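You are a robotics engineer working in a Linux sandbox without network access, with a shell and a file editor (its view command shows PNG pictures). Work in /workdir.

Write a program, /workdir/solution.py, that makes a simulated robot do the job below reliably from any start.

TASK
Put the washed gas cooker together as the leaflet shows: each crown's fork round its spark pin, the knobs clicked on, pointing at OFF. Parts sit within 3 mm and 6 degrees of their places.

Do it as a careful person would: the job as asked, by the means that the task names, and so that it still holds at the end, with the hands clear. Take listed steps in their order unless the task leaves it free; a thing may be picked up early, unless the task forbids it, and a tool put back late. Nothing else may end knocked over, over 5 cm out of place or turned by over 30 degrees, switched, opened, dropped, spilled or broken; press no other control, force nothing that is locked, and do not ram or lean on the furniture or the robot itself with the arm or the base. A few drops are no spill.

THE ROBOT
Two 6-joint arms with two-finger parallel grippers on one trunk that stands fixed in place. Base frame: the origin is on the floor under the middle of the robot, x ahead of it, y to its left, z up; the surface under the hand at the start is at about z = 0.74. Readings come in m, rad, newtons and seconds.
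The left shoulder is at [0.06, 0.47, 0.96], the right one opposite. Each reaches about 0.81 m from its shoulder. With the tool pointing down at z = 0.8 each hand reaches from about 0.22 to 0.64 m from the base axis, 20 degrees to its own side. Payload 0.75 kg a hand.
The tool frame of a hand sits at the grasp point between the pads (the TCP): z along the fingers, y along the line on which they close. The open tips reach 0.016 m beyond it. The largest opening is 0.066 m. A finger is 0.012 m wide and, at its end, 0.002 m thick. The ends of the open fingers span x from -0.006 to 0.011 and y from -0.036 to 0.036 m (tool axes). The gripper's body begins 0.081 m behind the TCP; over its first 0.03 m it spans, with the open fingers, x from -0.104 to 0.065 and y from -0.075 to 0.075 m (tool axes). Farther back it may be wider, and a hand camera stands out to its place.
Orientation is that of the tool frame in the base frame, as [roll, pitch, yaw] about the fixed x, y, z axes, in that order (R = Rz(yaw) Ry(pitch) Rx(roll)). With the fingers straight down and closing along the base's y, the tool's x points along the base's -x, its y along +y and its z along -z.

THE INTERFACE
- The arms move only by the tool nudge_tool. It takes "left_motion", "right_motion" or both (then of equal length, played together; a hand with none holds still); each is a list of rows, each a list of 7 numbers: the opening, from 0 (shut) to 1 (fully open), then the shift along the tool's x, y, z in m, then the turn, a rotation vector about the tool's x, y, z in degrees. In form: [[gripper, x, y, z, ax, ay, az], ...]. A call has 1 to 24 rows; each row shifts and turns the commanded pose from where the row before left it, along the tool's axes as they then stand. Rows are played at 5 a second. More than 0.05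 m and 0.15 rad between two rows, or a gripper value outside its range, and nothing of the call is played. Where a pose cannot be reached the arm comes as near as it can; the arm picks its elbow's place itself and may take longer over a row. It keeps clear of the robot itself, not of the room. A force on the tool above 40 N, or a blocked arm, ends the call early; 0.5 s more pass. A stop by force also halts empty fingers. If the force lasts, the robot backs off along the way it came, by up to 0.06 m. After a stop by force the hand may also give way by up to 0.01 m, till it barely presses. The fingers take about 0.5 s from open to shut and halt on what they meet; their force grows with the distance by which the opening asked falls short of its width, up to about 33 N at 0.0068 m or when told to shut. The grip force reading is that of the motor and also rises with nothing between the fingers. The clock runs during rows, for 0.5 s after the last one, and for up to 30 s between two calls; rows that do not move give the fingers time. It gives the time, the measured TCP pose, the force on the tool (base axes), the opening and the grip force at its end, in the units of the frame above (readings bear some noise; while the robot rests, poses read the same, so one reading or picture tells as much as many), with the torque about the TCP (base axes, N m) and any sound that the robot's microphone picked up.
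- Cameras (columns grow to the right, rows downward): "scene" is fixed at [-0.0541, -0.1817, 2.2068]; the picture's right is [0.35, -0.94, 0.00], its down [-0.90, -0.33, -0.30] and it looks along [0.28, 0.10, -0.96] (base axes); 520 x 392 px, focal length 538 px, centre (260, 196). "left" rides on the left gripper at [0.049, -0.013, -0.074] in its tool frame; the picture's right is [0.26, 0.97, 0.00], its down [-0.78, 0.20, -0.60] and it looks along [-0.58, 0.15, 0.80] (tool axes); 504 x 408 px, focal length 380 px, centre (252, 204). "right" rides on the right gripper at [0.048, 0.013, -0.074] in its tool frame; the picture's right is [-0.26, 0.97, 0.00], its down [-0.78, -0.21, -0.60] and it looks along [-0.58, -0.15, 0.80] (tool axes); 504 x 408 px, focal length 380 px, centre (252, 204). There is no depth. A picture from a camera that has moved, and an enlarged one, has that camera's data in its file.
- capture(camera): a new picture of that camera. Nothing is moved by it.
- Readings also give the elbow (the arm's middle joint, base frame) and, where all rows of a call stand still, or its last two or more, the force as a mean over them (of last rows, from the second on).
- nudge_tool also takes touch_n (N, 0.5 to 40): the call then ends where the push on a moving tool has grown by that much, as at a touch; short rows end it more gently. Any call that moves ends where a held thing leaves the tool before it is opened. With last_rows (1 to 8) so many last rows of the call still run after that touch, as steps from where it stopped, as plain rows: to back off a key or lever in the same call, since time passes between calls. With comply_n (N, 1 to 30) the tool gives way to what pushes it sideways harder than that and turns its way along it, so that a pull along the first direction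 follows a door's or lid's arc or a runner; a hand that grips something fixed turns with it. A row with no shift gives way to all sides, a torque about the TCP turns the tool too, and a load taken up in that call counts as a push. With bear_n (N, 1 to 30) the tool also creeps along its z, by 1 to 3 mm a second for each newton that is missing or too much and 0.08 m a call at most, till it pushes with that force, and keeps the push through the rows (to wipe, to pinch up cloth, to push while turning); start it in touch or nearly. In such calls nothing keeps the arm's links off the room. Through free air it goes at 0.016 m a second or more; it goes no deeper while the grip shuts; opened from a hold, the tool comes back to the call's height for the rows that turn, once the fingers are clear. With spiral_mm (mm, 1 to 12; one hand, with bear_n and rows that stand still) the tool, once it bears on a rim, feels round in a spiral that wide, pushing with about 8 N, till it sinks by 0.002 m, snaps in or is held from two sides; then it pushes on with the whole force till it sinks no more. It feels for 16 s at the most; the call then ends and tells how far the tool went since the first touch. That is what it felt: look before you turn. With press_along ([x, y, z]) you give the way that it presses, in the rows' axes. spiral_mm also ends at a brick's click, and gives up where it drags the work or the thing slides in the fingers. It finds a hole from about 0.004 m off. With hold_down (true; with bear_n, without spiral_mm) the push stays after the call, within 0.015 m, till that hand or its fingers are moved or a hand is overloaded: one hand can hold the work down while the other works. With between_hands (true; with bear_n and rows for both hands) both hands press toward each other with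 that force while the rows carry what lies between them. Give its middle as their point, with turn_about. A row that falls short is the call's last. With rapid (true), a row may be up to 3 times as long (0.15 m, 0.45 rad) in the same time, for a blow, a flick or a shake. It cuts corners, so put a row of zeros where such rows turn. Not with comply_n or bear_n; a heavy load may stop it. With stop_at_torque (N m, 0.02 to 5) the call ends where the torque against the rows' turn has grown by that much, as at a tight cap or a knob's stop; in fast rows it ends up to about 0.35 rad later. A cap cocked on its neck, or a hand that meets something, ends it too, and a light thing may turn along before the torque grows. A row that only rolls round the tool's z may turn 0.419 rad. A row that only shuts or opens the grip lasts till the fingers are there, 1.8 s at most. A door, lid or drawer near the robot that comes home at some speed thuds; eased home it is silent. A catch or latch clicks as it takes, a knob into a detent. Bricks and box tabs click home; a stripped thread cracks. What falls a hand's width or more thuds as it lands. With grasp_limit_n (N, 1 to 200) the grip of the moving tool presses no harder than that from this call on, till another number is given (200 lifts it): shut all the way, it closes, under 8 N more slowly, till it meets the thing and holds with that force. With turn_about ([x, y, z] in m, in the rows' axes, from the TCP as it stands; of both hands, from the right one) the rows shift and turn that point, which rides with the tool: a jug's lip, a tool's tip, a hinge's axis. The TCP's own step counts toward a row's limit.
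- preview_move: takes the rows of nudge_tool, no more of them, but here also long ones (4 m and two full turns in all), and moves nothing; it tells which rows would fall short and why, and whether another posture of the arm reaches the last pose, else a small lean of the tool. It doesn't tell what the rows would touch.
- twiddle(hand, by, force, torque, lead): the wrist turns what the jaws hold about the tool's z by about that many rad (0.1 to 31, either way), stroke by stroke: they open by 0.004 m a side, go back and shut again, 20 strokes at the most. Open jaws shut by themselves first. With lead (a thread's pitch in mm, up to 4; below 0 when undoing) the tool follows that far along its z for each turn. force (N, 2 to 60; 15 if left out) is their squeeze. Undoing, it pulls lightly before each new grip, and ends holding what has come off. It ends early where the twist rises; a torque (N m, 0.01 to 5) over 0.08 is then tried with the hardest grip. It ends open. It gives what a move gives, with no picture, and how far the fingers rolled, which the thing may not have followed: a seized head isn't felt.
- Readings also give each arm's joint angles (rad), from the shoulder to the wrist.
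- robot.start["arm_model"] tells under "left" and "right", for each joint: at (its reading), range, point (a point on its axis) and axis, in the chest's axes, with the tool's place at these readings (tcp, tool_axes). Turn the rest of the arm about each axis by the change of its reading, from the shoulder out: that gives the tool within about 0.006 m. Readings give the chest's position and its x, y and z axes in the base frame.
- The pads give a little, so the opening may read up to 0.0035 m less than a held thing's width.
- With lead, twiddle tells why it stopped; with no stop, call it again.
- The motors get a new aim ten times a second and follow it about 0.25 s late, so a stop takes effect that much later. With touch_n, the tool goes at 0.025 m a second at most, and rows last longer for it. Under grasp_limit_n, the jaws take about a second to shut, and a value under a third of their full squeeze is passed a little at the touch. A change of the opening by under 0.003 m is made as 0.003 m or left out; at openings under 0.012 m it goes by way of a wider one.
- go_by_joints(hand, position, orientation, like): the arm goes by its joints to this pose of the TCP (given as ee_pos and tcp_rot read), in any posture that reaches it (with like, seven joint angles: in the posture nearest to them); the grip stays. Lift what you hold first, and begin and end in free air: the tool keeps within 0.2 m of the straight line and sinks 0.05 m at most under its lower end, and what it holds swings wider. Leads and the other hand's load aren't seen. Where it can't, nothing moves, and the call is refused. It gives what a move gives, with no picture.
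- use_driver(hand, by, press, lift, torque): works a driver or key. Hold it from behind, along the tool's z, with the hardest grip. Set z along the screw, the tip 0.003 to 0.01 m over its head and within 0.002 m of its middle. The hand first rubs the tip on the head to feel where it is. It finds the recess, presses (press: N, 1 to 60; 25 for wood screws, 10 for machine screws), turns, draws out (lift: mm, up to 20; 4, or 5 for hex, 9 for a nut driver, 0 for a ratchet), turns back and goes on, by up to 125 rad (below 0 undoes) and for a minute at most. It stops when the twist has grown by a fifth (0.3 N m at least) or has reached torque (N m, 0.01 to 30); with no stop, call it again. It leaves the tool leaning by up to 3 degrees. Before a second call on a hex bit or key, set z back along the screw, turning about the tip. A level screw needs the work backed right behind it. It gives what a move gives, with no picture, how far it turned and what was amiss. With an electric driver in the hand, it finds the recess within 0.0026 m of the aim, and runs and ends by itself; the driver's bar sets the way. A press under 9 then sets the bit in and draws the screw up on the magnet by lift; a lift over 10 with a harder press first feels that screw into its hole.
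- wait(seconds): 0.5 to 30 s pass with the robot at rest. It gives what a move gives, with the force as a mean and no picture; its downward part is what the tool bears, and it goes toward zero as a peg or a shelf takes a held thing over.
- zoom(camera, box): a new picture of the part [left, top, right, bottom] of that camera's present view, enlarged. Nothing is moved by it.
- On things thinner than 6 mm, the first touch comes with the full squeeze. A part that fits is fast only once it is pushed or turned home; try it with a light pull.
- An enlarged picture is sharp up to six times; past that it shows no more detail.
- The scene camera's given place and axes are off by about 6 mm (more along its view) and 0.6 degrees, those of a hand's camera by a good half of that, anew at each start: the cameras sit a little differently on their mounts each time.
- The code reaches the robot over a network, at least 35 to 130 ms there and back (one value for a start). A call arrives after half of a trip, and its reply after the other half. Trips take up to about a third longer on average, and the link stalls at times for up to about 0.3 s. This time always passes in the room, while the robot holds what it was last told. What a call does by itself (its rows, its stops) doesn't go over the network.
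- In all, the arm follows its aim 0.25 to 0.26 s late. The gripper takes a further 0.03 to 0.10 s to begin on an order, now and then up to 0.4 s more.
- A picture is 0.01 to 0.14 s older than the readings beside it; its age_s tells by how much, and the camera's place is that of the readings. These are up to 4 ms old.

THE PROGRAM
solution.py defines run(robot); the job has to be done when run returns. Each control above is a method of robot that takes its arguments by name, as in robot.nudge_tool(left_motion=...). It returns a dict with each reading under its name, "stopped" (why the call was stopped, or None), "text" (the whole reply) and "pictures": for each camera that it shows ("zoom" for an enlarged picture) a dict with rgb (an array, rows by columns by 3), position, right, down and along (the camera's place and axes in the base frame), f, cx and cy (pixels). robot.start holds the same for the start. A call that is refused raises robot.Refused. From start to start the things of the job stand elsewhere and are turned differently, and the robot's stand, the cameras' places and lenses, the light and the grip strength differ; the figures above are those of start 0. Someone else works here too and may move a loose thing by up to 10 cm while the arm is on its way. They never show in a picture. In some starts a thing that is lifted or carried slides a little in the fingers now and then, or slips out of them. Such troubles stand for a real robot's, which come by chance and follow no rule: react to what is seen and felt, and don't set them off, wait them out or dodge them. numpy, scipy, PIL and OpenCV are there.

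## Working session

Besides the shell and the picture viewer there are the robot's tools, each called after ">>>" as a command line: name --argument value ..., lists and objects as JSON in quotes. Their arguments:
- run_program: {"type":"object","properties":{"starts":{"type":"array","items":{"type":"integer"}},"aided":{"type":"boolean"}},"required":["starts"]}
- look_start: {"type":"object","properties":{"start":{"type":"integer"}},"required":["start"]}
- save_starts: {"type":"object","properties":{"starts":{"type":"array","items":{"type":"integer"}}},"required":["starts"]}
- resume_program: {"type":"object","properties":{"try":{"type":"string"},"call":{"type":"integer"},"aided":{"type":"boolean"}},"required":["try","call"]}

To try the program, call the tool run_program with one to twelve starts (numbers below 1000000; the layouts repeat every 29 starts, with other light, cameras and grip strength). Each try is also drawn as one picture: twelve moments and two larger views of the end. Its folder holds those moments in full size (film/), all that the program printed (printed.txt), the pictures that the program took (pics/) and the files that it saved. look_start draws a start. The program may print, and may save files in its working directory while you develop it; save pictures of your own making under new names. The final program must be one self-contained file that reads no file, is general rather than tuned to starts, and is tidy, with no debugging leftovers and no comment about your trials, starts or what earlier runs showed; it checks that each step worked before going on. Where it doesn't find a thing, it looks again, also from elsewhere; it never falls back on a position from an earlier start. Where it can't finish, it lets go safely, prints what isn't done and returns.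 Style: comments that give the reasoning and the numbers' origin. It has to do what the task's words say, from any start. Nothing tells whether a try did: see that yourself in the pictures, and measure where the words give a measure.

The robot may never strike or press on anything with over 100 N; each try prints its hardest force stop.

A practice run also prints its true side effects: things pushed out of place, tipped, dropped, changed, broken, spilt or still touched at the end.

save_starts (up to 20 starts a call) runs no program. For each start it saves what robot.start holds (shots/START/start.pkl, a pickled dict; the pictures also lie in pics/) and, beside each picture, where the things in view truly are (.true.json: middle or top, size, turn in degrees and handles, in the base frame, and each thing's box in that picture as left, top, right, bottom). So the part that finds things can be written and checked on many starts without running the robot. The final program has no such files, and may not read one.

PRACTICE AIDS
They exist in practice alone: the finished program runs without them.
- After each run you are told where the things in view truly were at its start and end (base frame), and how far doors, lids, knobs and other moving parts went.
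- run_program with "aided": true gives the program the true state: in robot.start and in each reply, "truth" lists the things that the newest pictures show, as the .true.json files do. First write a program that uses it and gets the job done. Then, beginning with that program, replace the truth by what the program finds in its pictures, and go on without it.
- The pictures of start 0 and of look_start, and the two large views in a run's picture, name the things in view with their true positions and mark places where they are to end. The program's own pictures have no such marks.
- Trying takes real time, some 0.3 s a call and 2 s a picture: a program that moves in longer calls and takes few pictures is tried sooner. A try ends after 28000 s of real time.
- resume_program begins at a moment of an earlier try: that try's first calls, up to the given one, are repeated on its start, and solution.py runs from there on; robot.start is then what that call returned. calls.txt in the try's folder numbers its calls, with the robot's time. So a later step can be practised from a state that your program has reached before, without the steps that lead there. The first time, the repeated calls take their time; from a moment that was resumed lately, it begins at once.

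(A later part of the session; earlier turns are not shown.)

```bash
cd /workdir/dev; cat src/35_arm.py src/50_survey.py | grep -v "#DBG"
```

```text
# ---------------------------------------------------------------- arms

# Link sizes and joint ranges as robot.start["arm_model"] gives them. The last
# three axes meet in the wrist, so the joints follow from a pose in closed form.
UPPER_ARM = np.array([0.06, 0.0, 0.30])
FOREARM, HAND = 0.30, 0.1998
JOINT_LOW = np.array([-3.05, -1.81, 0.25, -3.05, -1.83, -3.05])
JOINT_HIGH = np.array([3.05, 1.22, 3.10, 3.05, 2.19, 3.05])
# Planned poses leave room for corrections, and keep the wrist from lying straight, where it flips.
EASY_LOW = np.array([-2.9, -1.6, 0.2, -1.7, 0.22, -2.9])
EASY_HIGH = np.array([2.9, 1.205, 3.0, 1.7, 2.1, 2.9])
# Straight, the arm spans 0.606 m from shoulder to wrist.
STRETCH = 0.598
# Under the arm's weight the joints rest this far below their commands. Against its
# friction, a rising shoulder stays behind by SHOULDER_LAG more.
SAG = np.array([0, 1.0, 0.4, 0, 0, 0]) * DEG
SHOULDER_LAG = 2.3 * DEG
# N m per radian, from the force readings against the joints' lag behind their commands.
STIFFNESS = np.array([43, 265, 227, 10, 37, 10])
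# What is unknown about an arm, as standard deviations: the six joint offsets (the
# wrist's make up most of the stated 2 to 6 degrees), the wrist's give, and what
# is left over at the fingers and at the shoulder.
ARM_ERRORS = np.r_[np.array([0.7, 0.7, 0.7, 3, 3, 3, 0.5]) * DEG,
                   [1 * MM] * 3, [0.3 * DEG] * 3, [1.5 * MM] * 3]
# The front edge and the top of the deck that carries both arms.
DECK_FRONT, DECK_TOP = 0.18, 0.835
# Folded inward over the deck, where it hides none of the table.
PARKED = np.array([1.45, -0.45, 1.95, 0.0, 1.64, 0.0])


class Arm:
    """One arm. `reading` and `command` are in the terms of the motors' readings;
    `pose` is where the fingers really are, by the calibration in `errors`."""

    def __init__(self, robot, side):
        self.robot, self.side = robot, side
        self.sign = 1 if side == "right" else -1
        self.shoulder = (np.array(robot.start["chest position"])
                         + robot.start["arm_model"][side]["point"][1])
        self.errors = np.zeros(len(ARM_ERRORS))
        self.grip, self.heard = 1.0, ""
        self._take(robot.start)
        self.command = self.reading
        # The camera's pose in the hand: as stated, and as it turns out to be.
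        self.nominal_mount = inv(self.reading) @ View(robot.start["pictures"][side]).given
        self.mount = self.nominal_mount

    def _take(self, reply):
        self.reply = reply
        self.heard += str(reply.get("heard", ""))
        axes = Rotation.from_euler("xyz", reply[self.side + "_tcp_rot"]).as_matrix()
        self.reading = frame(reply[self.side + "_ee_pos"], axes)
        self.width = reply[self.side + "_width"]
        self.force = np.array(reply[self.side + "_contact_force"])

    def forward(self, q):
        axes = rot_z(self.sign * q[0]) @ rot_y(q[1])
        elbow = self.shoulder + axes @ UPPER_ARM
        axes = axes @ rot_y(q[2])
        wrist = elbow + FOREARM * axes[:, 2]
        axes = axes @ rot_z(self.sign * q[3]) @ rot_y(q[4]) @ rot_z(self.sign * q[5])
        return frame(wrist + HAND * axes[:, 2], axes)

    def joints(self, pose):
        """Joint angles for a pose; beyond its reach the arm is stretched toward it."""
        w = pose[:3, 3] - HAND * pose[:3, 2] - self.shoulder
        upper, crank = norm(UPPER_ARM), np.arctan2(UPPER_ARM[0], UPPER_ARM[2])
        cos = np.clip((w @ w - upper ** 2 - FOREARM ** 2) / (2 * upper * FOREARM), -1, 1)
        bend, azimuth = np.arccos(cos), np.arctan2(w[1], w[0])
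        raised = (np.arctan2(np.hypot(w[0], w[1]), w[2]) - crank
                  - np.arctan2(FOREARM * np.sin(bend), upper + FOREARM * cos))
        r = (rot_z(azimuth) @ rot_y(raised + bend + crank)).T @ pose[:3, :3]
        return np.array([self.sign * azimuth, raised, bend + crank,
                         self.sign * np.arctan2(r[1, 2], r[0, 2]),
                         np.arccos(np.clip(r[2, 2], -1, 1)),
                         self.sign * np.arctan2(r[2, 1], -r[2, 0])])

    def stretch(self, poses):
        """How far the wrist is from the shoulder."""
        return np.linalg.norm(poses[..., :3, 3] - HAND * poses[..., :3, 2] - self.shoulder, axis=-1)

    def strain(self, pose):
        """0 for a pose that is easy to hold, more near the arm's limits, infinite beyond them."""
        stretch, q = self.stretch(pose), self.joints(pose) - self.errors[:6]
        if stretch > STRETCH or np.any(q < EASY_LOW) or np.any(q > EASY_HIGH):
            return np.inf
        # In the last centimetre of its reach, friction alone reads nearly as the 40 N that stop the arm.
        reach = max(0, (stretch - 0.55) / 0.035) ** 2 + max(0, (stretch - 0.588) / 0.006) ** 2
        # A low shoulder, a nearly straight wrist, a rolled forearm and a wound-up hand.
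        return (reach + max(0, (q[1] - 1.1) / 0.06) ** 2 + max(0, (0.5 - q[4]) / 0.2) ** 2
                + (q[3] / 1.2) ** 2 + 0.2 * (q[5] / 2) ** 2)

    @staticmethod
    def _joint_errors(q, errors):
        """Fixed offsets, and a give of the wrist that grows as the hand leans out."""
        return errors[:6] + errors[6] * np.sin(q[1] + q[2] + q[4]) * np.eye(6)[4]

    def actual(self, reading, errors=None):
        errors = self.errors if errors is None else errors
        q = self.joints(reading)
        pose = self.forward(q + self._joint_errors(q, errors)) @ from_twist(errors[7:13])
        return shifted(pose, errors[13:])

    def as_read(self, pose):
        """The reading at which the fingers really are at `pose`."""
        q = self.joints(shifted(pose, -self.errors[13:]) @ inv(from_twist(self.errors[7:13])))
        return self.forward(np.clip(q - self._joint_errors(q, self.errors), JOINT_LOW, JOINT_HIGH))

    @property
    def pose(self):
        return self.actual(self.reading)

    def settle(self):
        """Command the hand to stay where it has got to. This takes the load off it,
        and after a call that left the command unknown, makes it known again."""
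        self.command = self.forward(np.clip(self.joints(self.reading) - SAG, JOINT_LOW, JOINT_HIGH))
        try:
            self._take(self.robot.go_by_joints(
                hand=self.side, position=self.command[:3, 3].tolist(), like=self.reply[self.side + "_joint angles"],
                orientation=Rotation.from_matrix(self.command[:3, :3]).as_euler("xyz").tolist()))
        except self.robot.Refused:
            self.command = self.reading

    def play(self, commands):
        """Play commanded poses, in rows just under the allowed 0.05 m and 0.15 rad.
        Returns why it stopped early, or None."""
        commands = collections.deque(commands)
        while commands:
            rows = []
            while commands and len(rows) < 24:
                step = to_twist(inv(self.command) @ commands[0])
                count = int(max(norm(step[:3]) / 0.045, norm(step[3:]) / 0.14)) + 1
                step = step / count
                self.command = self.command @ from_twist(step)
                rows.append([float(v) for v in (self.grip, *step[:3], *step[3:] / DEG)])
                if count == 1:
                    commands.popleft()
            self._take(self.robot.nudge_tool(**{self.side + "_motion": rows}))
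            stopped = self.reply["stopped"]
            if stopped or "out of reach" in self.reply["text"]:
                self.settle()
            if stopped:
                return stopped
        return None

    def move(self, commands):
        stopped = self.play(commands)
        if stopped:
            raise Trouble(f"the {self.side} arm stopped: {stopped}")

    def path(self, goal, step):
        """Poses that lead to a goal by turning all joints evenly."""
        a, b = self.joints(self.reading), self.joints(self.as_read(goal))
        coarse = [self.forward(a + (b - a) * share) for share in np.linspace(0, 1, 11)]
        moves = [to_twist(inv(p) @ q) for p, q in zip(coarse, coarse[1:])]
        count = int(10 * max(max(norm(m[:3]) / step, norm(m[3:]) / 0.13) for m in moves)) + 1
        return [self.actual(self.forward(a + (b - a) * k / count)) for k in range(count + 1)]

    def follow(self, poses):
        """Take the fingers through some poses, leading the shoulder wherever it rises."""
        commands, last, lead = [], self.joints(self.reading)[1], 0.0
        for pose in poses:
            q = self.joints(self.as_read(pose))
            if abs(q[1] - last) > 0.1 * DEG:
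                last, lead = q[1], SHOULDER_LAG * (q[1] < last)
            commands.append(self.forward(np.clip(q - SAG - lead * np.eye(6)[1], JOINT_LOW, JOINT_HIGH)))
        self.move(commands)

    def steer(self, goal, point=TIP):
        """Move the command by what the hand still lacks to its `goal`, turning about `point`.

        The command thus keeps its lead over the hand, which friction demands."""
        # An almost straight arm no longer follows, so the hand rather leans out by a few degrees.
        place = apply(goal, point)
        axis = unit(np.cross(place - self.shoulder, UP))
        lean = frame(place) @ from_twist(np.r_[0, 0, 0, axis * DEG]) @ frame(-place)
        for _ in range(8):
            if self.stretch(goal) > STRETCH:
                goal = lean @ goal
        pose, aim = self.pose, self.actual(self.command)
        axes = goal[:3, :3] @ pose[:3, :3].T @ aim[:3, :3]
        place += apply(aim, point) - apply(pose, point)
        target = self.as_read(frame(place - axes @ point, axes))
        self.move(paced([self.command, target], 12 * MM)[1:])

    def slopes(self, point):
        """How `point` (in the hand) moves with each joint."""
        q, here = self.joints(self.reading), apply(self.pose, point)
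        nudged = [apply(self.actual(self.forward(q + 1e-4 * axis)), point) for axis in np.eye(6)]
        return (np.array(nudged) - here).T / 1e-4

    def turn_joints(self, turns):
        self.move([self.forward(np.clip(self.joints(self.command) + turns, JOINT_LOW, JOINT_HIGH))])

    def push(self, point, force):
        """Press down with `force` more. A command that merely went down would also press outward."""
        self.turn_joints(-force * self.slopes(point)[2] / STIFFNESS)

    def level_turns(self, point, shift):
        """Turns of waist, elbow and wrist that shift `point`; the shoulder has too much friction to reverse."""
        turns = np.zeros(6)
        turns[::2] = np.linalg.lstsq(self.slopes(point)[:, ::2], shift, 0.05)[0]
        return turns

    def stir(self, point, radius, down):
        """Take `point` once round a level circle and back to its middle, while the shoulder lets it `down`."""
        middle, fall, commands = self.joints(self.command), down / -self.slopes(point)[2, 1], []
        for k in range(1, 13):
            turns = self.level_turns(point, (k < 12) * radius * rot_z(k * 30 * DEG)[:, 0])
            turns[1] = fall * min(1, k / 6)
            commands.append(self.forward(np.clip(middle + turns, JOINT_LOW, JOINT_HIGH)))
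        self.move(commands)

    def descend(self, point, goal, end, tolerance):
        """Let `point` (in the hand) down toward the place `goal`, until it is `end` over it
        or bears on something. Returns how high over the goal it has got.

        Reversing the shoulder takes 2 cm of command, so it only ever goes down. Waist
        and elbow follow closely; they aim so that the shoulder's arc passes through the goal."""
        free, last = 4.0, np.inf
        for step in range(30):
            here, slopes = apply(self.pose, point), self.slopes(point)
            height = here[2] - goal[2]
            turns = np.linalg.solve(slopes[:, :3], goal - here + UP * min(height, 0))
            outward = slopes[:, 2] - slopes[:, 1] * slopes[2, 2] / slopes[2, 1]
            due = abs(turns) * (norm(slopes[:, 0]), 0, norm(outward)) > tolerance
            # The upward force read while it still sinks is friction; 5 N on top of that is a touch.
            if step and last - height > MM:
                free = max(free, min(self.force[2], 9.0))
            elif self.force[2] > free + 5:
                break
            # Friction alone keeps it within 6 mm of the commanded arc; farther off, it pushes on something.
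            lag = slopes @ (self.joints(self.command) + SAG - self.joints(self.reading))
            if step and norm(lag - slopes[:, 1] * lag[2] / slopes[2, 1]) > 9 * MM:
                break
            # It waits 6 mm short of the goal until the aim is good.
            waiting = due.any() and step < 16 and height > 2 * MM
            if height < end + 0.7 * MM and not waiting:
                break
            turns *= 0.9 * due
            down = np.clip(height - (max(end, 6 * MM) if waiting else end), 0, 4 * MM)
            turns[1] = max(0, (down + slopes[2, 2] * turns[2]) / -slopes[2, 1])
            self.turn_joints(np.r_[turns, 0, 0, 0])
            last = height
        return apply(self.pose, point)[2] - goal[2]

    def hull(self, opening):
        """Points over the hand's underside, closest together near the fingertips."""
        fingers = finger_points(np.vstack([FINGER_SKIN, FINGER_HEEL]), opening)
        return np.vstack([*fingers, HAND_BODY, apply(self.mount, CAMERA_BOX)])

    def picture(self):
        return View(self.robot.capture(camera=self.side)["pictures"][self.side])

    def look(self):
        return self.prepared(self.picture())

    def prepared(self, view):
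        """A view from this hand, with its camera put right and the fingers masked out."""
        view.reading = view.given @ inv(self.nominal_mount)
        view.camera = self.mount
        for shape in (FINGER_BLADE, FINGER_ROOT):
            for points in finger_points(shape, self.width):
                view.hide(points)
        view.camera = self.actual(view.reading) @ self.mount
        return view

        """Three rows at rest give the fingers their half second."""
        self.grip = float(np.clip(opening / FULL_OPENING, 0, 1))
        self.play([self.command] * 3)


# ---------------------------------------------------------------- the fixed camera

# The table is at "about 0.74"; the cooker, once found, gives the exact height.
TABLE_GUESS = 0.74
# A map of all that the arms can reach.
CELL = 4 * MM
MAP = np.dstack(np.meshgrid(np.arange(0.05, 0.95, CELL), np.arange(-0.9, 0.9, CELL), indexing="ij"))


def disc(radius):
    steps = np.arange(-int(radius / CELL), int(radius / CELL) + 1) * CELL
    return (np.hypot(*np.meshgrid(steps, steps)) <= radius).astype(np.uint8)


def mean_over(image, outer, inner=0.0):
    """The mean of a map over a disc or ring round each cell."""
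    steps = np.arange(-int(outer / CELL) - 1, int(outer / CELL) + 2) * CELL
    r = np.hypot(*np.meshgrid(steps, steps))
    kernel = np.clip((outer - r) / CELL + 0.5, 0, 1) * (np.clip((r - inner) / CELL + 0.5, 0, 1) if inner else 1)
    return cv2.filter2D(image.astype(np.float32), -1, kernel / kernel.sum())


def fit_cooker(view, guesses):
    """The best fit of the cooker near some guesses; its stems and edges tell which side is its front."""
    found = max((view.fit(cooker_outline(["medium"] * 3), guess @ level(yaw=turn),
                          [5 * MM, 5 * MM, 0.2 * MM, 0.02 * DEG, 0.02 * DEG, 2 * DEG])
                 for guess in guesses for turn in (0, np.pi)), key=lambda fit: fit.hits)
    # A quarter of an outline meets edges by chance alone.
    if found.share < 0.25:
        raise Trouble("the cooker was not found")
    return upright(found.pose)


def cooker_in(view):
    """Find the cooker anywhere in a view from well above, by its row of three dishes."""
    poses = np.tile(level((0, 0, TABLE_GUESS + COOKER_HEIGHT)), (MAP[..., 0].size, 1, 1))
    poses[:, :2, 3] = MAP.reshape(-1, 2)
    rims = circle((0, 0, DISH_HEIGHT / 2), (DISH_FOOT + DISH_TOP) / 2, 48)
    blur = max(1.0, round(2.5 * MM * view.f / (view.camera[2, 3] - TABLE_GUESS)))
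    dishes = view.match(lambda eye: rims, poses, blur).reshape(MAP.shape[:2])
    best, yaws = np.zeros_like(dishes), np.zeros_like(dishes)
    for yaw in np.arange(0, np.pi, DEG):
        step = rot_z(yaw)[:2, 1] * BURNERS[0] / CELL
        row = sum(np.roll(dishes, np.round(k * step).astype(int), (0, 1)) for k in (-1, 0, 1))
        best, yaws = np.maximum(best, row), np.where(row > best, yaw, yaws)
    # Pot supports pass for dishes, so the whole outline decides among the likeliest rows.
    peaks = (best * (best == cv2.dilate(best, disc(20 * MM)))).ravel()
    return fit_cooker(view, [poses[cell] @ level(yaw=yaws.flat[cell]) for cell in np.argsort(-peaks)[:8]])


class Scene:
    """The fixed camera. `error` takes its stated pose to the calibrated one."""

    def __init__(self, robot):
        self.robot, self.error, self.last, self.first = robot, frame(), None, None

    def look(self):
        self.last = View(self.robot.capture(camera="scene")["pictures"]["scene"])
        self.last.camera = self.error @ self.last.given
        return self.last

    def zoom(self, pose, reach):
        """An enlarged picture of what lies within `reach` of a place."""
        middle = self.last.project(apply(inv(self.error @ self.last.given), pose[:3, 3]))
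        half, size = reach * self.last.scale(pose), self.last.rgb.shape[1::-1]
        box = np.r_[np.maximum(middle - half, 0), np.minimum(middle + half, size)]
        view = View(self.robot.zoom(camera="scene", box=box.tolist())["pictures"]["zoom"])
        view.camera = self.error @ view.given
        return view

    def find_cooker(self):
        rough = cooker_in(self.look())
        return fit_cooker(self.zoom(rough, COOKER_SIDE + 20 * MM), [rough])

    def align(self, room):
        """Put the camera's pose right by the cooker; it is given to 1.5 cm and 0.6 degrees."""
        view, outline = self.zoom(room.cooker, COOKER_SIDE + 40 * MM), cooker_outline(room.sizes)
        guesses = grid(room.cooker, 30 * MM, MM)
        found = view.fit(outline, guesses[view.match(outline, guesses, 2.0).argmax()],
                         [5 * MM, 5 * MM, 15 * MM] + [0.6 * DEG] * 3)
        if found.share > 0.3:
            self.error = room.cooker @ inv(found.pose) @ self.error

    def map(self, room):
        """Enter the bare table and what stands behind it in the room's maps. Returns places where parts may be."""
        view = self.look()
        self.first = self.first or view
        pixels = view.pixels(np.dstack([MAP, room.floor(MAP) + 10 * MM]))
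        colours, seen = view.sample(view.rgb, pixels), view.sample(view.free, pixels) > 0
        view.hide(apply(room.cooker, COOKER_BOX), 1)
        cooker = seen & (view.sample(view.free, pixels) == 0)
        table = np.median(colours[room.on_cooker(MAP, 0.15) & seen & ~cooker], 0)
        # The cooker is compared with how it looked while bare.
        usual = np.where(cooker[..., None], view.sample(self.first.rgb, pixels), table)
        strange = np.maximum(strangeness(colours, usual), ~seen)
        # No part is wider than 7 cm but for the supports' thin rings.
        foreign = cv2.morphologyEx(np.uint8(strange > 0.5), cv2.MORPH_OPEN, disc(36 * MM)) & ~cooker
        room.bare = CELL * cv2.distanceTransform(1 - foreign, cv2.DIST_L2, 3)
        foreign = cv2.dilate(foreign, disc(12 * MM))
        # The leaflet leans back at 70 degrees; whatever else lies beyond the bare table is taken for the same.
        behind = foreign * (MAP[..., 0] > room.cooker[0, 3] + 0.1)
        room.relief = np.minimum(np.tan(70 * DEG) * CELL * np.cumsum(behind, 0), 0.3)
        return [each for each in blobs(strange, ~cooker | room.on_cooker(MAP)) if not room.read(foreign, each[0])]


def strangeness(colours, usual):
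    """0 where a colour is the usual one, or that in shadow; 1 where it is plainly another."""
    ratio = np.log((colours + 4.0) / (usual + 4.0))
    grey = ratio.mean(-1)
    hue = np.linalg.norm(ratio - grey[..., None], axis=-1)
    # A shadow keeps the hue, and over half of the brightness.
    return np.clip(np.maximum(hue / 0.15 - 0.6, abs(grey) / 0.4 - 1.2), 0, 1)


def blobs(strange, shown):
    """Cells of a map round which something of a part's size stands out, the plainest first."""
    def mean(outer, inner=0.0):
        return mean_over(strange * shown, outer, inner) / np.maximum(mean_over(shown, outer, inner), 0.4)

    # Knobs, crowns and caps are 16 to 30 mm in radius; a support's ring runs from 55 to 60 mm.
    discs = [mean(r) - mean(r + 14 * MM, r + 5 * MM) for r in np.arange(15, 31, 5) * MM]
    rings = mean(61 * MM, 53 * MM) - mean(48 * MM, 38 * MM)
    found = []
    for score, is_ring in ((np.max(discs, 0), False), (rings, True)):
        peaks = (score == cv2.dilate(score, disc(28 * MM))) & (score > 0.2)
        found += [(score[tuple(cell)], MAP[tuple(cell)], is_ring) for cell in np.argwhere(peaks)]
    return [each[1:] for each in sorted(found, key=lambda each: -each[0])]


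def likely_poses(view, part, room):
    """The three places in a view at which edges run most like the part's round outline."""
    pixels = np.argwhere(view.free[::3, ::3])[:, ::-1] * 3.0
    places = np.vstack([view.on_plane(pixels, height) for height in (room.table, room.cooker[2, 3])])
    # Beyond 45 cm a knob is under 30 pixels wide.
    near = np.linalg.norm(places - view.camera[:3, 3], axis=1) < 0.45
    # The leaflet's drawings would pass for parts.
    is_open = room.read(room.relief, places) < 40 * MM
    places = places[near & is_open & (abs(places[:, 2] - room.floor(places)) < MM)]
    poses = np.tile(np.eye(4), (len(places), 1, 1))
    poses[:, :3, 3] = places
    scores = view.match(solid_outline(part.solids[:part.round_solids]), poses, 2.0) if len(poses) else []
    for _ in range(3 * (len(poses) > 0)):
        yield poses[scores.argmax()]
        scores[np.linalg.norm(places - places[scores.argmax()], axis=1) < 20 * MM] = -1
```

```bash
cd /workdir/dev; cat src/55_room.py | grep -v "#DBG"
```

```text
# ---------------------------------------------------------------- room to move

class Room:
    """How high things stand over each spot. The hand comes from above, so that is all it needs.

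    `relief` maps the height of what is no part of the job, and `bare` the distance to it."""

    def __init__(self, calibration, parts):
        self.calibration, self.parts, self.sizes = calibration, parts, [None] * 3
        self.relief = np.zeros(MAP.shape[:2])
        self.bare = np.zeros(MAP.shape[:2])

    @property
    def cooker(self):
        return self.calibration.cooker

    @property
    def table(self):
        return self.cooker[2, 3] - COOKER_HEIGHT

    def seat(self, part):
        return self.cooker @ part.home

    def hide_parts(self, view, but=()):
        for part in self.parts:
            if part not in but and part.pose is not None:
                for hull in part.hulls:
                    view.hide(apply(part.pose, hull), 5)

    def on_cooker(self, places, margin=0.0):
        local = (places[..., :2] - self.cooker[:2, 3]) @ self.cooker[:2, :2]
        return ((local[..., 0] > COOKER_FRONT - margin) & (local[..., 0] < COOKER_BACK + margin)
                & (abs(local[..., 1]) < COOKER_SIDE + margin))

    def floor(self, places, margin=0.0):
        return self.table + COOKER_HEIGHT * self.on_cooker(places, margin)

    def ground(self, place):
        return np.r_[place, self.floor(place)]

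    def floors(self, place, reach):
        """The heights on which a part may have come down near a place; a dish or another part adds some 12 mm."""
        heights = sorted({self.floor(place, margin) for margin in (-reach, reach)})
        return heights + [heights[-1] + 12 * MM]

    @staticmethod
    def read(image, places):
        cells = np.round((places[..., :2] - MAP[0, 0]) / CELL).astype(int)
        return image[tuple(np.moveaxis(np.clip(cells, 0, np.array(image.shape) - 1), -1, 0))]

    def posts(self, *without):
        """The cooker's fittings and the parts as upright cylinders: x, y, radius, top."""
        fittings = np.array([each for y in BURNERS for each in (
            (0, y, DISH_FOOT, DISH_HEIGHT), (0, y, SOCKET["large"], SOCKET_HEIGHT),
            (PIN_X["medium"], y, 7 * MM, PIN_HEIGHT), (STEM_X, y, STEM_RADIUS, STEM_HEIGHT))] + [INLET])
        fittings[:, [0, 1, 3]] = apply(self.cooker, fittings[:, [0, 1, 3]])
        return np.vstack([fittings] + [part.posts() for part in self.parts
                                       if part not in without and part.pose is not None])

    def headroom(self, points, margin, without=None):
        """By how much the lowest of the points (last axis but one) clears what stands within `margin` of it."""
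        height = np.maximum(self.floor(points, margin), self.table + self.read(self.relief, points))
        height = np.maximum(height, DECK_TOP * (points[..., 0] < DECK_FRONT + margin))
        low, high = points[..., :2].reshape(-1, 2).min(0), points[..., :2].reshape(-1, 2).max(0)
        for x, y, radius, top in self.posts(without):
            if np.all(low - radius - margin < (x, y)) and np.all((x, y) < high + radius + margin):
                near = np.hypot(points[..., 0] - x, points[..., 1] - y) < radius + margin
                height = np.maximum(height, top * near)
        return (points[..., 2] - height).min(-1)

    def is_free(self, places, part, gap, without=None):
        """Whether a part could stand flat at these places, `gap` from others, on the bare table or the cooker's top."""
        free = ~self.on_cooker(places, part.radius + 2 * gap) & (self.read(self.bare, places) > part.radius + gap)
        # What lies below the table's front edge may look like table. It surely reaches as far as the cooker does.
        free &= (places[..., :2] - self.cooker[:2, 3]) @ self.cooker[:2, 0] > COOKER_FRONT + part.radius + gap
        free |= self.on_cooker(places, -part.foot - 8 * MM)
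        free &= places[..., 0] > DECK_FRONT + part.radius + 2 * gap
        for x, y, radius, _ in self.posts(part, without):
            free &= np.hypot(places[..., 0] - x, places[..., 1] - y) > radius + part.radius + gap
        return free

    def spots(self, part, shoulders, goal):
        """A few places to set a part down at, handy for the arms at these shoulders and else near the goal."""
        places = MAP[::2, ::2].reshape(-1, 2)
        # A gap of 14 mm lets an open finger in.
        spots = np.c_[places, self.floor(places)][self.is_free(places, part, 14 * MM)]
        # An upright hand works best at up to 0.5 m from its shoulder.
        far = np.max([np.hypot(*(spots - shoulder)[:, :2].T) for shoulder in shoulders], 0).clip(0.5)
        chosen = []
        for spot in spots[np.argsort(far + 0.1 * np.linalg.norm(spots - goal, axis=1))]:
            if all(norm(spot - other) > 50 * MM for other in chosen):
                chosen.append(spot)
                if len(chosen) == 6:
                    break
        return chosen


# ---------------------------------------------------------------- choosing grasps

HEADINGS = np.arange(72) * 5 * DEG
LEANS = np.r_[np.arange(0, 25, 5), np.arange(25, 51, 2.5)] * DEG
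# Costs are in units of a lean of 30 degrees, and grow with its square.
# Setting a part down and taking it anew is worth as much as a lean of 45 degrees.
RELAY_COST = 2.25
# What it costs to pass closer than this to something; the hand strays by a few millimetres.
# Brushing past is the last resort: the rounded edges guide the soft arm by.
BRUSHING_COST = 20.0
MARGINS = ((12 * MM, 1.0), (8 * MM, 2.0), (5 * MM, 4.0), (2 * MM, BRUSHING_COST), (-1.5 * MM, np.inf))
# `grasp` is the hand's pose in the part's frame, and `target` the pose to which the part goes.
# For a rake, `draw` holds the ring's stroke and the shift that it gives to what lies in it.
Move = collections.namedtuple("Move", "cost arm part grip grasp target draw", defaults=[None])


def aim_of(move):
    """The hand's pose at the beginning of a move; shoves are made level."""
    return (move.part.stance() if move.grip.width else upright(move.part.pose)) @ move.grasp


def spun(table, yaw):
    """A table over headings in the room, read by headings about a part that has this yaw."""
    return np.roll(table, -int(round(yaw / HEADINGS[1])), 0)


class Hold:
    """One arm with one grip on one part. Its tables run over all headings and leans."""

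    def __init__(self, room, arm, part, grip):
        self.room, self.arm, self.part, self.grip = room, arm, part, grip
        self.grasps = np.array([[grip.pose(heading, lean) for lean in LEANS] for heading in HEADINGS])
        axes, places = self.grasps[..., :3, :3].swapaxes(-1, -2), self.grasps[..., None, :3, 3]
        self.points, shut = (arm.hull(opening) @ axes + places for opening in (grip.opening, grip.width))
        # All but the fingers' ends keeps a margin below it too; heights are surer than places.
        self.sag = 0.6 * np.outer(arm.hull(grip.opening)[:, 2] < -10 * MM, UP)
        self.own = np.where(part.in_the_way(self.points) | part.in_the_way(shut), np.inf, grip.cost)
        if grip.headings:
            self.own[~np.isin(np.round(HEADINGS / DEG), grip.headings)] = np.inf

    def costs(self, place, tilt=np.eye(3), seated=False):
        """How awkward it is to take or leave the part at a place."""
        costs = np.full(self.own.shape, np.inf)
        poses = frame(place, tilt) @ self.grasps
        near = self.arm.stretch(poses) < STRETCH
        if near.any() and not (seated and self.grip.makeshift):
            # On a seat, the fingertips are meant to come close to the burner's own fittings.
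            minded = self.points[0, 0, :, 2] > (30 * MM if seated else 0)
            points, sag = (self.points[near] @ tilt.T + place)[:, minded], self.sag[minded]
            costs[near] = sum(np.where(self.room.headroom(points - margin * sag, margin, self.part) > 0, 0, cost)
                              for margin, cost in MARGINS)
            for h, l in np.argwhere(np.isfinite(costs)):
                costs[h, l] += self.arm.strain(poses[h, l]) + (lean_of(poses[h, l]) / (30 * DEG)) ** 2
        # Trouble would merely repeat itself in the same pose, so the hand is turned by some 25 degrees.
        for pose in self.part.shunned:
            if norm(pose[:3, 3] - place) < 0.12:
                costs += np.exp(((poses[..., :3, :3] * pose[:3, :3]).sum((2, 3)) - 3) / (25 * DEG) ** 2)
        if seated:
            # Within 2 cm of full stretch the hand moves in jerks, too coarse for a seat.
            costs += (LEANS / self.part.easy_lean) ** 4 + ((self.arm.stretch(poses) - 0.56).clip(0) / 0.01) ** 2
        return costs

    def least(self, place, yaw):
        """The cost of the cheapest grasp, were the part to lie so."""
        return (spun(self.costs(place), yaw) + self.own).min()

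    def best(self, here, yaw, there, place, yaws):
        """The cheapest move between two tables, over the yaws at which it may end. The grasp
        stays the same, so its lean does too, and its heading turns with the part."""
        taken = spun(here, yaw) + self.own
        totals = np.array([taken + spun(there, each) for each in yaws])
        k, h, l = np.unravel_index(totals.argmin(), totals.shape)
        return Move(totals[k, h, l], self.arm, self.part, self.grip, self.grasps[h, l], level(place, yaws[k]))


def plan(room, arms, part):
    """The next move for a part, and whether it ends on the seat or only at a spot on the way."""
    holds = [Hold(room, arm, part, grip) for arm in arms for grip in part.grips]
    seat, yaw = room.seat(part)[:3, 3], yaw_of(part.pose)
    seat_yaws = yaw_of(room.cooker) + np.arange(0, 2 * np.pi - 1e-6, part.period or HEADINGS[1])
    # Its height is the least sure of its measures, and it cannot be lower than what it stands on.
    place = np.r_[part.pose[:2, 3], max(part.pose[2, 3], room.floor(part.pose[:3, 3]))]
    taking = [hold.costs(place, part.stance()[:3, :3] @ rot_z(-yaw)) for hold in holds]
    seating = [hold.costs(seat, seated=True) for hold in holds]

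    def cheapest(starts, start_yaw, ends, place, yaws):
        return min((hold.best(here, start_yaw, there, place, yaws) for hold, here, there in zip(holds, starts, ends)),
                   key=lambda move: move.cost)

    def handiest(tables):
        return holds[int(np.argmin([table.min() for table in tables]))].arm.shoulder

    best = direct = cheapest(taking, yaw, seating, seat, seat_yaws)
    if direct.cost > min((spun(here, yaw) + hold.own).min() for hold, here in zip(holds, taking)) + RELAY_COST:
        for spot in room.spots(part, (handiest(taking), handiest(seating)), seat):
            there = [hold.costs(spot) for hold in holds]
            for turn in HEADINGS[::2] if part.period else [0.0]:
                first = cheapest(taking, yaw, there, spot, [turn] if part.period else HEADINGS)
                second = cheapest(there, turn, seating, seat, seat_yaws)
                cost = first.cost + RELAY_COST + second.cost + norm(spot - seat)
                if cost < best.cost:
                    best = first._replace(cost=cost)
    for moves in (shoves_for, rakes_for):
        if best.cost > BRUSHING_COST:
            best = min([best, *moves(room, holds, part, place)], key=lambda move: move.cost)
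    if not np.isfinite(best.cost):
        raise Trouble("no grasp reaches it")
    return best, best is direct


def shoves_for(room, holds, part, place):
    """Close behind the cooker and far from both shoulders, there may be room for shut fingers
    only. These are the moves by which they shove the part to where one of the holds can take it."""
    yaw = yaw_of(part.pose)
    for arm, grip in itertools.product(dict.fromkeys(hold.arm for hold in holds), part.shoves):
        pusher = Hold(room, arm, part, grip)
        costs = spun(pusher.costs(place), yaw) + pusher.own
        for h, length in itertools.product(np.argsort(costs.min(1))[:2], (20 * MM, 30 * MM, 42 * MM)):
            away = rot_z(yaw + HEADINGS[h]) @ unit(np.array([grip.back, -grip.aside, 0]))
            way = place + np.outer((0.5, 1), away * length)
            is_clear = room.is_free(way, part, 2 * MM).all() and np.all(room.floor(way) == room.floor(place))
            if is_clear and np.isfinite(costs[h].min()):
                cost = costs[h].min() + min(hold.least(way[1], yaw) for hold in holds)
                yield Move(cost, arm, part, grip, pusher.grasps[h, costs[h].argmin()], level(way[1], yaw))


def rakes_for(room, holds, part, place):
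    """A pot support lengthens the hand's reach by 5 cm. These are the moves that put its ring
    round a part, with the place to which the ring then draws that part."""
    arm = min((hold.arm for hold in holds), key=lambda arm: norm(arm.shoulder - place))
    tools = [each for each in room.parts if isinstance(each, Support) and each.pose is not None and not each.seated]
    if isinstance(part, Support) or not tools:
        return
    tool = min(tools, key=lambda each: norm(arm.shoulder - each.pose[:3, 3]))
    hold = Hold(room, arm, tool, tool.grips[0])
    taking = hold.costs(tool.pose[:3, 3])
    for turn, length in itertools.product(np.arange(-80, 81, 20) * DEG, np.arange(30, 121, 30) * MM):
        inward = rot_z(turn) @ unit((arm.shoulder - place) * (1, 1, 0))
        # The ring comes down clear of the part by twice what the fixed camera may err.
        way = place + np.outer(np.linspace(-13 * MM, length, 6) + RING_BORE - part.radius, inward)
        # Its radius is that of the prongs, which stand out by 4 mm.
        if room.is_free(way, tool, -2 * MM, part).all():
            move = hold.best(taking, yaw_of(tool.pose), hold.costs(way[0]) + hold.costs(way[-1]), way[0], HEADINGS)
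            after = min(each.least(place + length * inward, yaw_of(part.pose)) for each in holds)
            # The part may stray in the ring, so 10 cm more of drawing count as much as a lean of 30 degrees.
            yield move._replace(cost=move.cost + after + 10 * length, draw=(way[-1] - way[0], length * inward))
```

```bash
cd /workdir/dev; cat src/60_hand.py | grep -v "#DBG"
```

```text
# ---------------------------------------------------------------- taking and putting

# At 40 mm a row the hand trails and cuts corners by up to 2 cm; at 12 mm, by half as much.
# A load goes slowly and low, so that it would neither fall far nor tumble if it slipped out.
Pace = collections.namedtuple("Pace", "step clearance berth")
BRISK, GENTLE = Pace(40 * MM, 35 * MM, 30 * MM), Pace(12 * MM, 23 * MM, 18 * MM)
# From here in the grasp's frame the camera sees a part whole, beyond the fingertips.
VIEWPOINT = frame((10 * MM, 0, -55 * MM))


class Hand(Arm):
    """An arm at work in the room. `part` is what it holds, and `held` that part's pose in the hand."""

    def __init__(self, robot, side):
        super().__init__(robot, side)
        self.room, self.part, self.held, self.parked = None, None, None, False
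        self.opening, self.cooker = FULL_OPENING, None

    def travel(self, goal):
        """Take the hand to a pose: straight up, over what stands between, and straight down."""
        if self.parked:
            self.settle()
        pace = GENTLE if self.part else BRISK
        points, poses = self.hull(self.width), self.path(goal, 0.8 * pace.step)
        if self.part:
            points = np.vstack([points, apply(self.held, self.part.corners)])
            poses = paced(self.detour(poses), pace.step)
        heights = np.array(poses)[:, 2, 3]
        needed = heights + pace.clearance - self.room.headroom(
            np.array([apply(pose, points) for pose in poses]), pace.berth, self.part)
        least = np.minimum(heights, heights[[0, -1]].min()) if self.part else heights
        # The arm trails by more than a row, so it rises two rows early and sinks two rows late.
        over = [shifted(pose, UP * (max(least[k], *needed[max(0, k - 2):k + 3]) - heights[k]))
                for k, pose in enumerate(poses)]
        self.parked = False
        self.follow(paced(poses[:1] + over[:1] * 2 + over + over[-1:] * 2 + [goal], pace.step)[1:])

    def detour(self, poses):
        """Bend a path so that the load passes over flat ground, rather than over other things."""
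        def bent(width, peak):
            shifts = np.outer(np.interp(np.linspace(0, 1, len(poses)), (0, peak, 1), (0, width, 0)), aside)
            return [shifted(pose, shift) for pose, shift in zip(poses, shifts)]

        def risk(path):
            track = (np.array(path) @ self.held)[:, :3, 3]
            track[:, 2] = self.room.floor(track)
            below = -self.room.headroom(track[:, None], self.part.radius + 10 * MM, self.part)
            # Flat ground counts like a thing of 5 mm, and ground where it could not stand like one of 25 mm.
            risks = below + np.where(self.room.is_free(track, self.part, 2 * MM), 5 * MM, 25 * MM)
            return np.hypot(*np.diff(track[:, :2], axis=0).T) @ risks[1:]

        aside = np.cross(UP, unit((poses[-1] - poses[0])[:3, 3]))
        paths = [bent(width, peak) for width in np.arange(-8, 9) * 20 * MM for peak in (0.25, 0.5, 0.75)]
        strain = max(2.0, *map(self.strain, poses))
        for path in sorted(paths, key=risk):
            if max(map(self.strain, path)) <= strain < np.inf:
                return path
        return poses

    def park(self):
        if not self.parked:
            self.travel(self.actual(self.forward(PARKED)))
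            self.parked = True

    def overlook(self, aim, distance, turn=0.0, lean=0.0):
        """A pose from which the camera shows a place, leaning as much more as the arm needs; or None."""
        heading = np.arctan2(*(aim - self.shoulder)[1::-1]) + self.sign * turn
        for more in np.arange(0, 45, 5) * DEG:
            axes = hand_axes(heading, lean + more)
            # The camera looks across the fingers, so what it shows lies off their line.
            pose = frame(aim - axes @ (-0.3 * distance, 0, distance - 30 * MM), axes)
            is_clear = self.room.headroom(apply(pose, self.hull(FULL_OPENING)), BRISK.berth) > 30 * MM
            if is_clear and np.isfinite(self.strain(pose)):
                return pose
        return None

    def find_cooker(self):
        """Look for the cooker from so high that the middle of the table is in one picture."""
        self.travel(self.overlook(np.array([0.4, -self.sign * 0.1, self.room.table]), 0.45))
        return cooker_in(self.look())

    def go_to_view(self, grasp):
        """Drawing back along the fingers, as far as the room demands, keeps the part in the picture."""
        for back in np.arange(0, 121, 5) * MM:
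            pose = grasp @ VIEWPOINT @ frame((0, 0, -back))
            if self.room.headroom(apply(pose, self.hull(self.opening)), 12 * MM) > 20 * MM:
                break
        self.travel(pose)

    def find(self, part, reach):
        """Measure a part that lies within `reach` of where it is thought to be."""
        view = self.look()
        standing, tilted = (part.locate(view, guess, reach, spread, trusted=True) for guess, spread in (
            (upright(part.pose), STANDING), (part.pose, ANYHOW)))
        # With its tilt left free a model always fits a little better.
        found = tilted if tilted.hits > 1.2 * standing.hits else standing
        if part.troubles and found.share < 0.45:
            place = part.pose[:2, 3]
            fallen = part.locate_fallen(view, place, self.room.floors(place, part.radius), reach)
            found = fallen if fallen and fallen.hits > 1.2 * found.hits else found
        if found.share < part.plain:
            raise Trouble("it is not where it was")
        turn = yaw_of(part.pose) + part.turn_from(part.pose, found.pose) - yaw_of(found.pose)
        part.pose, part.measured = found.pose @ level(yaw=turn), True

    def reach(self, grasp):
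        """Come down to a part that has just been measured."""
        for height in (35 * MM, 20 * MM):
            self.steer(shifted(grasp, UP * height))
        short = self.descend(TIP, apply(grasp, TIP), 0.0, 1.5 * MM)
        # Any higher, the pads would get too little of a cap's rim.
        if short > 4 * MM:
            raise Trouble("the hand came down on something")

    def shove(self, part, move):
        """Shove a part along with shut fingers. The soft waist trails, so the way is made up bit by bit."""
        self.set_grip(0)
        self.reach(aim_of(move))
        end = apply(move.target @ move.grasp, TIP)
        for _ in range(6):
            lack = end - apply(self.pose, TIP)
            if norm(lack) > 3 * MM:
                self.turn_joints(self.level_turns(TIP, unit(lack) * min(norm(lack), 12 * MM)))
        part.pose = move.target
        self.rise()
        self.let_go()

    def rake(self, part, move):
        """Put the held ring round a part, draw it along just over the table, and put the ring away."""
        stroke, shift = move.draw
        self.lower(move.target, 2 * MM)
        self.follow([shifted(self.pose, stroke * share) for share in np.linspace(0, 1, 13)[1:]])
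        part.pose, part.measured = shifted(part.pose, shift), False
        self.rise()
        self.empty()

    def take(self, part, move):
        """Close on a part and lift it a little."""
        self.reach(aim_of(move))
        # Closing centres it and sets it square to the pads; shift and swing along them remain.
        off = to_twist(frame(-TIP) @ inv(self.pose) @ part.pose @ move.grasp @ frame(TIP)) * (1, 0, 1, 0, 1, 0)
        # Tips that bear on something (friction reads up to 9 N) would scrape over it.
        if self.force[2] > 9:
            self.settle()
        self.set_grip(0)
        # The pads give by up to 3.5 mm.
        if not move.grip.width - 3.7 * MM < self.width < move.grip.width + 3 * MM:
            raise Trouble("the fingers did not close on it")
        self.part, self.held = part, frame(TIP) @ from_twist(off) @ frame(-TIP) @ inv(move.grasp)
        self.rise()
        self.look_at_load()

    def rise(self):
        """Go straight up by enough to clear a socket or a stem."""
        self.follow([shifted(self.pose, UP * height) for height in np.arange(3, 34, 10) * MM])

    def look_at_load(self):
        """Measure the part in the fingers. Returns the view, with that part masked out."""
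        part, view = self.part, self.look()
        camera, view.camera = view.camera, self.mount
        # It may have slid or swung between the pads.
        guesses = [frame(TIP + (x, 0, z), rot_y(swing)) @ frame(-TIP) @ self.held
                   for swing in np.arange(-24, 25, 4) * DEG
                   for x in np.arange(-8, 8.1) * MM for z in np.arange(-10, 10.1, 2) * MM]
        play = np.r_[2 * MM, part.askew * 40 * MM, 2 * MM, part.askew, 3 * DEG, part.askew]
        stayed, *slid = (view.fit(part.outline, start, spread_at(frame(-TIP) @ start, play)) for start in (
            self.held, *(guesses[k] for k in np.argsort(-view.match(part.outline, guesses, 2.0))[:3])))
        # Some pose always fits a little better by chance, so the farther it is, the better it has to fit.
        found = max(stayed, *slid, key=lambda fit: fit.hits / (1 + (fit is not stayed) * (
            0.1 + 0.6 * norm(to_twist(inv(self.held) @ fit.pose)[3:]))))
        # In the fingers' shadow, less of it shows.
        if found.share < 0.7 * part.plain:
            raise Trouble("it is not seen in the fingers")
        self.held = found.pose
        for hull in part.hulls:
            view.hide(apply(self.held, hull))
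        view.camera = camera
        return view

    def sight_cooker(self, view, without):
        """If the cooker shows in a view, note its pose as this arm has to reckon it just now."""
        self.room.hide_parts(view, [without])
        found = self.room.calibration.update(self, view, cooker_outline(self.room.sizes))
        cooker = self.actual(view.reading) @ self.mount @ inv(view.camera) @ self.room.cooker
        if found.good:
            self.cooker = cooker

    def bring(self, target, height):
        """Hold the part level, `height` over a pose."""
        self.steer(shifted(target, UP * height) @ inv(self.held), self.held[:3, 3])

    def let_go(self):
        """Open, and draw back to where the part can be seen."""
        if self.part:
            self.part.pose, self.part = self.pose @ self.held, None
        grasp = self.pose
        self.settle()
        self.set_grip(self.opening)
        self.rise()
        self.go_to_view(grasp)

    def lower(self, target, end):
        """Take the part to a pose, and down until it is `end` over it or touches."""
        self.travel(shifted(target, UP * 40 * MM) @ inv(self.held))
        self.bring(target, 20 * MM)
        if self.descend(self.held[:3, 3], target[:3, 3], end, 4 * MM) > 10 * MM:
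            raise Trouble("it cannot be set down here")

    def set_down(self, target):
        """Aim 3 mm too low, as heights are no surer than that, and let go."""
        self.lower(target, -3 * MM)
        self.let_go()

    def empty(self):
        """After trouble: put down what is still in the fingers, and get clear."""
        def cost(target):
            pose = target @ inv(self.held)
            return self.strain(pose) + 5 * (self.room.headroom(apply(pose, hull), 8 * MM, self.part) < 0)

        hull = self.hull(self.opening)
        spots = self.room.spots(self.part, [self.shoulder], self.pose[:3, 3]) if self.part else []
        while spots and self.part and self.width > 2 * MM:
            target = min((level(spots[0], yaw) for yaw in HEADINGS), key=cost)
            spots = spots[1:]
            if np.isfinite(cost(target)):
                with contextlib.suppress(Trouble):
                    return self.set_down(target)
        if not self.parked:
            self.let_go()

    def seat(self, move):
        """Put the part on its seat, guided by the cooker as it shows round the part, and check it."""
        part, self.cooker = self.part, self.room.cooker
        home = part.home @ level(yaw=yaw_of(move.target) - yaw_of(self.cooker))
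        self.travel(shifted(move.target, UP * (part.sink + 35 * MM)) @ inv(self.held) @ frame((-part.peek, 0, 0)))
        for _ in range(2):
            self.sight_cooker(self.look_at_load(), part)
            if self.stretch(self.cooker @ home @ inv(self.held)) > STRETCH:
                raise Trouble("it has swung in the fingers too far to reach its seat")
            for height in (22 * MM, 14 * MM):
                self.bring(self.cooker @ home, part.sink + height)
            self.descend(self.held[:3, 3], apply(self.cooker @ home, UP * part.sink), 9 * MM, 2 * MM)
            self.sight_cooker(self.look_at_load(), part)
            if norm(to_twist(inv(self.cooker @ home) @ self.pose @ self.held)[3:]) > 3 * DEG:
                self.bring(self.cooker @ home, part.sink + 12 * MM)
            self.heard = ""
            if self.insert(self.cooker @ home):
                break
            self.rise()
        else:
            raise Trouble("it does not go into its seat")
        if isinstance(part, Knob):
            part.clicked = self.click()
        self.let_go()
        part.seatings += 1
        self.check(part)

    def insert(self, target):
        """Let the part down to its target. Returns whether it has found the way in."""
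        def off():
            return (self.pose @ self.held - target)[:3, 3]

        # Places and heights are good to 2 or 3 mm.
        part, mouth = self.part, apply(target, UP * self.part.sink)
        self.descend(self.held[:3, 3], mouth, 2 * MM, 0.7 * MM)
        if norm(off()[:2]) > 6 * MM:
            return False
        if isinstance(part, Support):
            # It finds its own way down the dish's slope.
            self.descend(self.held[:3, 3], mouth, -part.sink, 2 * MM)
            return True
        # The others have under 1 mm of play. They feel for it in growing circles, with the command
        # kept up to 7 mm below them. That presses with 9 N at most; at 20 N they would no longer slide.
        lead = min(7 * MM, 9.0 * self.slopes(self.held[:3, 3])[2, 1] ** 2 / STIFFNESS[1])
        commanded = self.pose[2, 3]
        for turn in range(9):
            down = max(0, commanded - self.pose[2, 3] + lead)
            self.stir(self.held[:3, 3], (3 + turn) * MM, down)
            commanded -= down
            if turn in (3, 6) and off()[2] > 0.6 * part.sink:
                # It may have slid in the fingers, and be in already.
                self.look_at_load()
            if off()[2] < 0.6 * part.sink:
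                break
        else:
            return False
        # It is in; let it down the rest of the way, until it bears.
        for _ in range(4):
            if off()[2] > 2 * MM and self.force[2] < 9:
                self.move([shifted(self.command, -UP * min(off()[2], 4 * MM))])
        # Letting go does no harm within twice the measuring error; the check then tells the rest.
        return max(norm(off()[:2]), off()[2]) < 5.6 * MM

    def click(self):
        """Press ever harder until a snap is heard. Such a fit takes up to 25 N, and friction adds to the reading."""
        self.settle()
        for _ in range(14):
            if "snap" not in self.heard and norm(self.force) < 34:
                self.push(self.held[:3, 3], 4.0)
        self.settle()
        return "snap" in self.heard

    def check(self, part):
        """Measure a part against the cooker, and note whether it sits on its seat."""
        view, seat = self.look(), self.room.seat(part)
        seat = seat @ level(yaw=yaw_of(part.pose) - yaw_of(seat) - part.turn_from(seat, part.pose))
        found = max(view.fit(part.outline, seat, ANYHOW), part.locate(view, part.pose, 4 * MM, ANYHOW),
                    key=lambda fit: fit.hits)
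        part.seated = False
        if found.share > part.plain:
            part.pose, in_view = found.pose, inv(view.camera) @ found.pose
            self.sight_cooker(view, None)
            # Blur narrows it, so that it may seem up to 3 % too far; but it cannot lie below its seat.
            ray = view.camera[:3, :3] @ in_view[:3, 3]
            sunk = np.clip((seat - view.camera @ in_view)[2, 3] / -ray[2], 0, 0.03)
            part.pose = shifted(view.camera @ in_view, -sunk * ray)
            part.seated = part.sits_on(self.room.seat(part))
```

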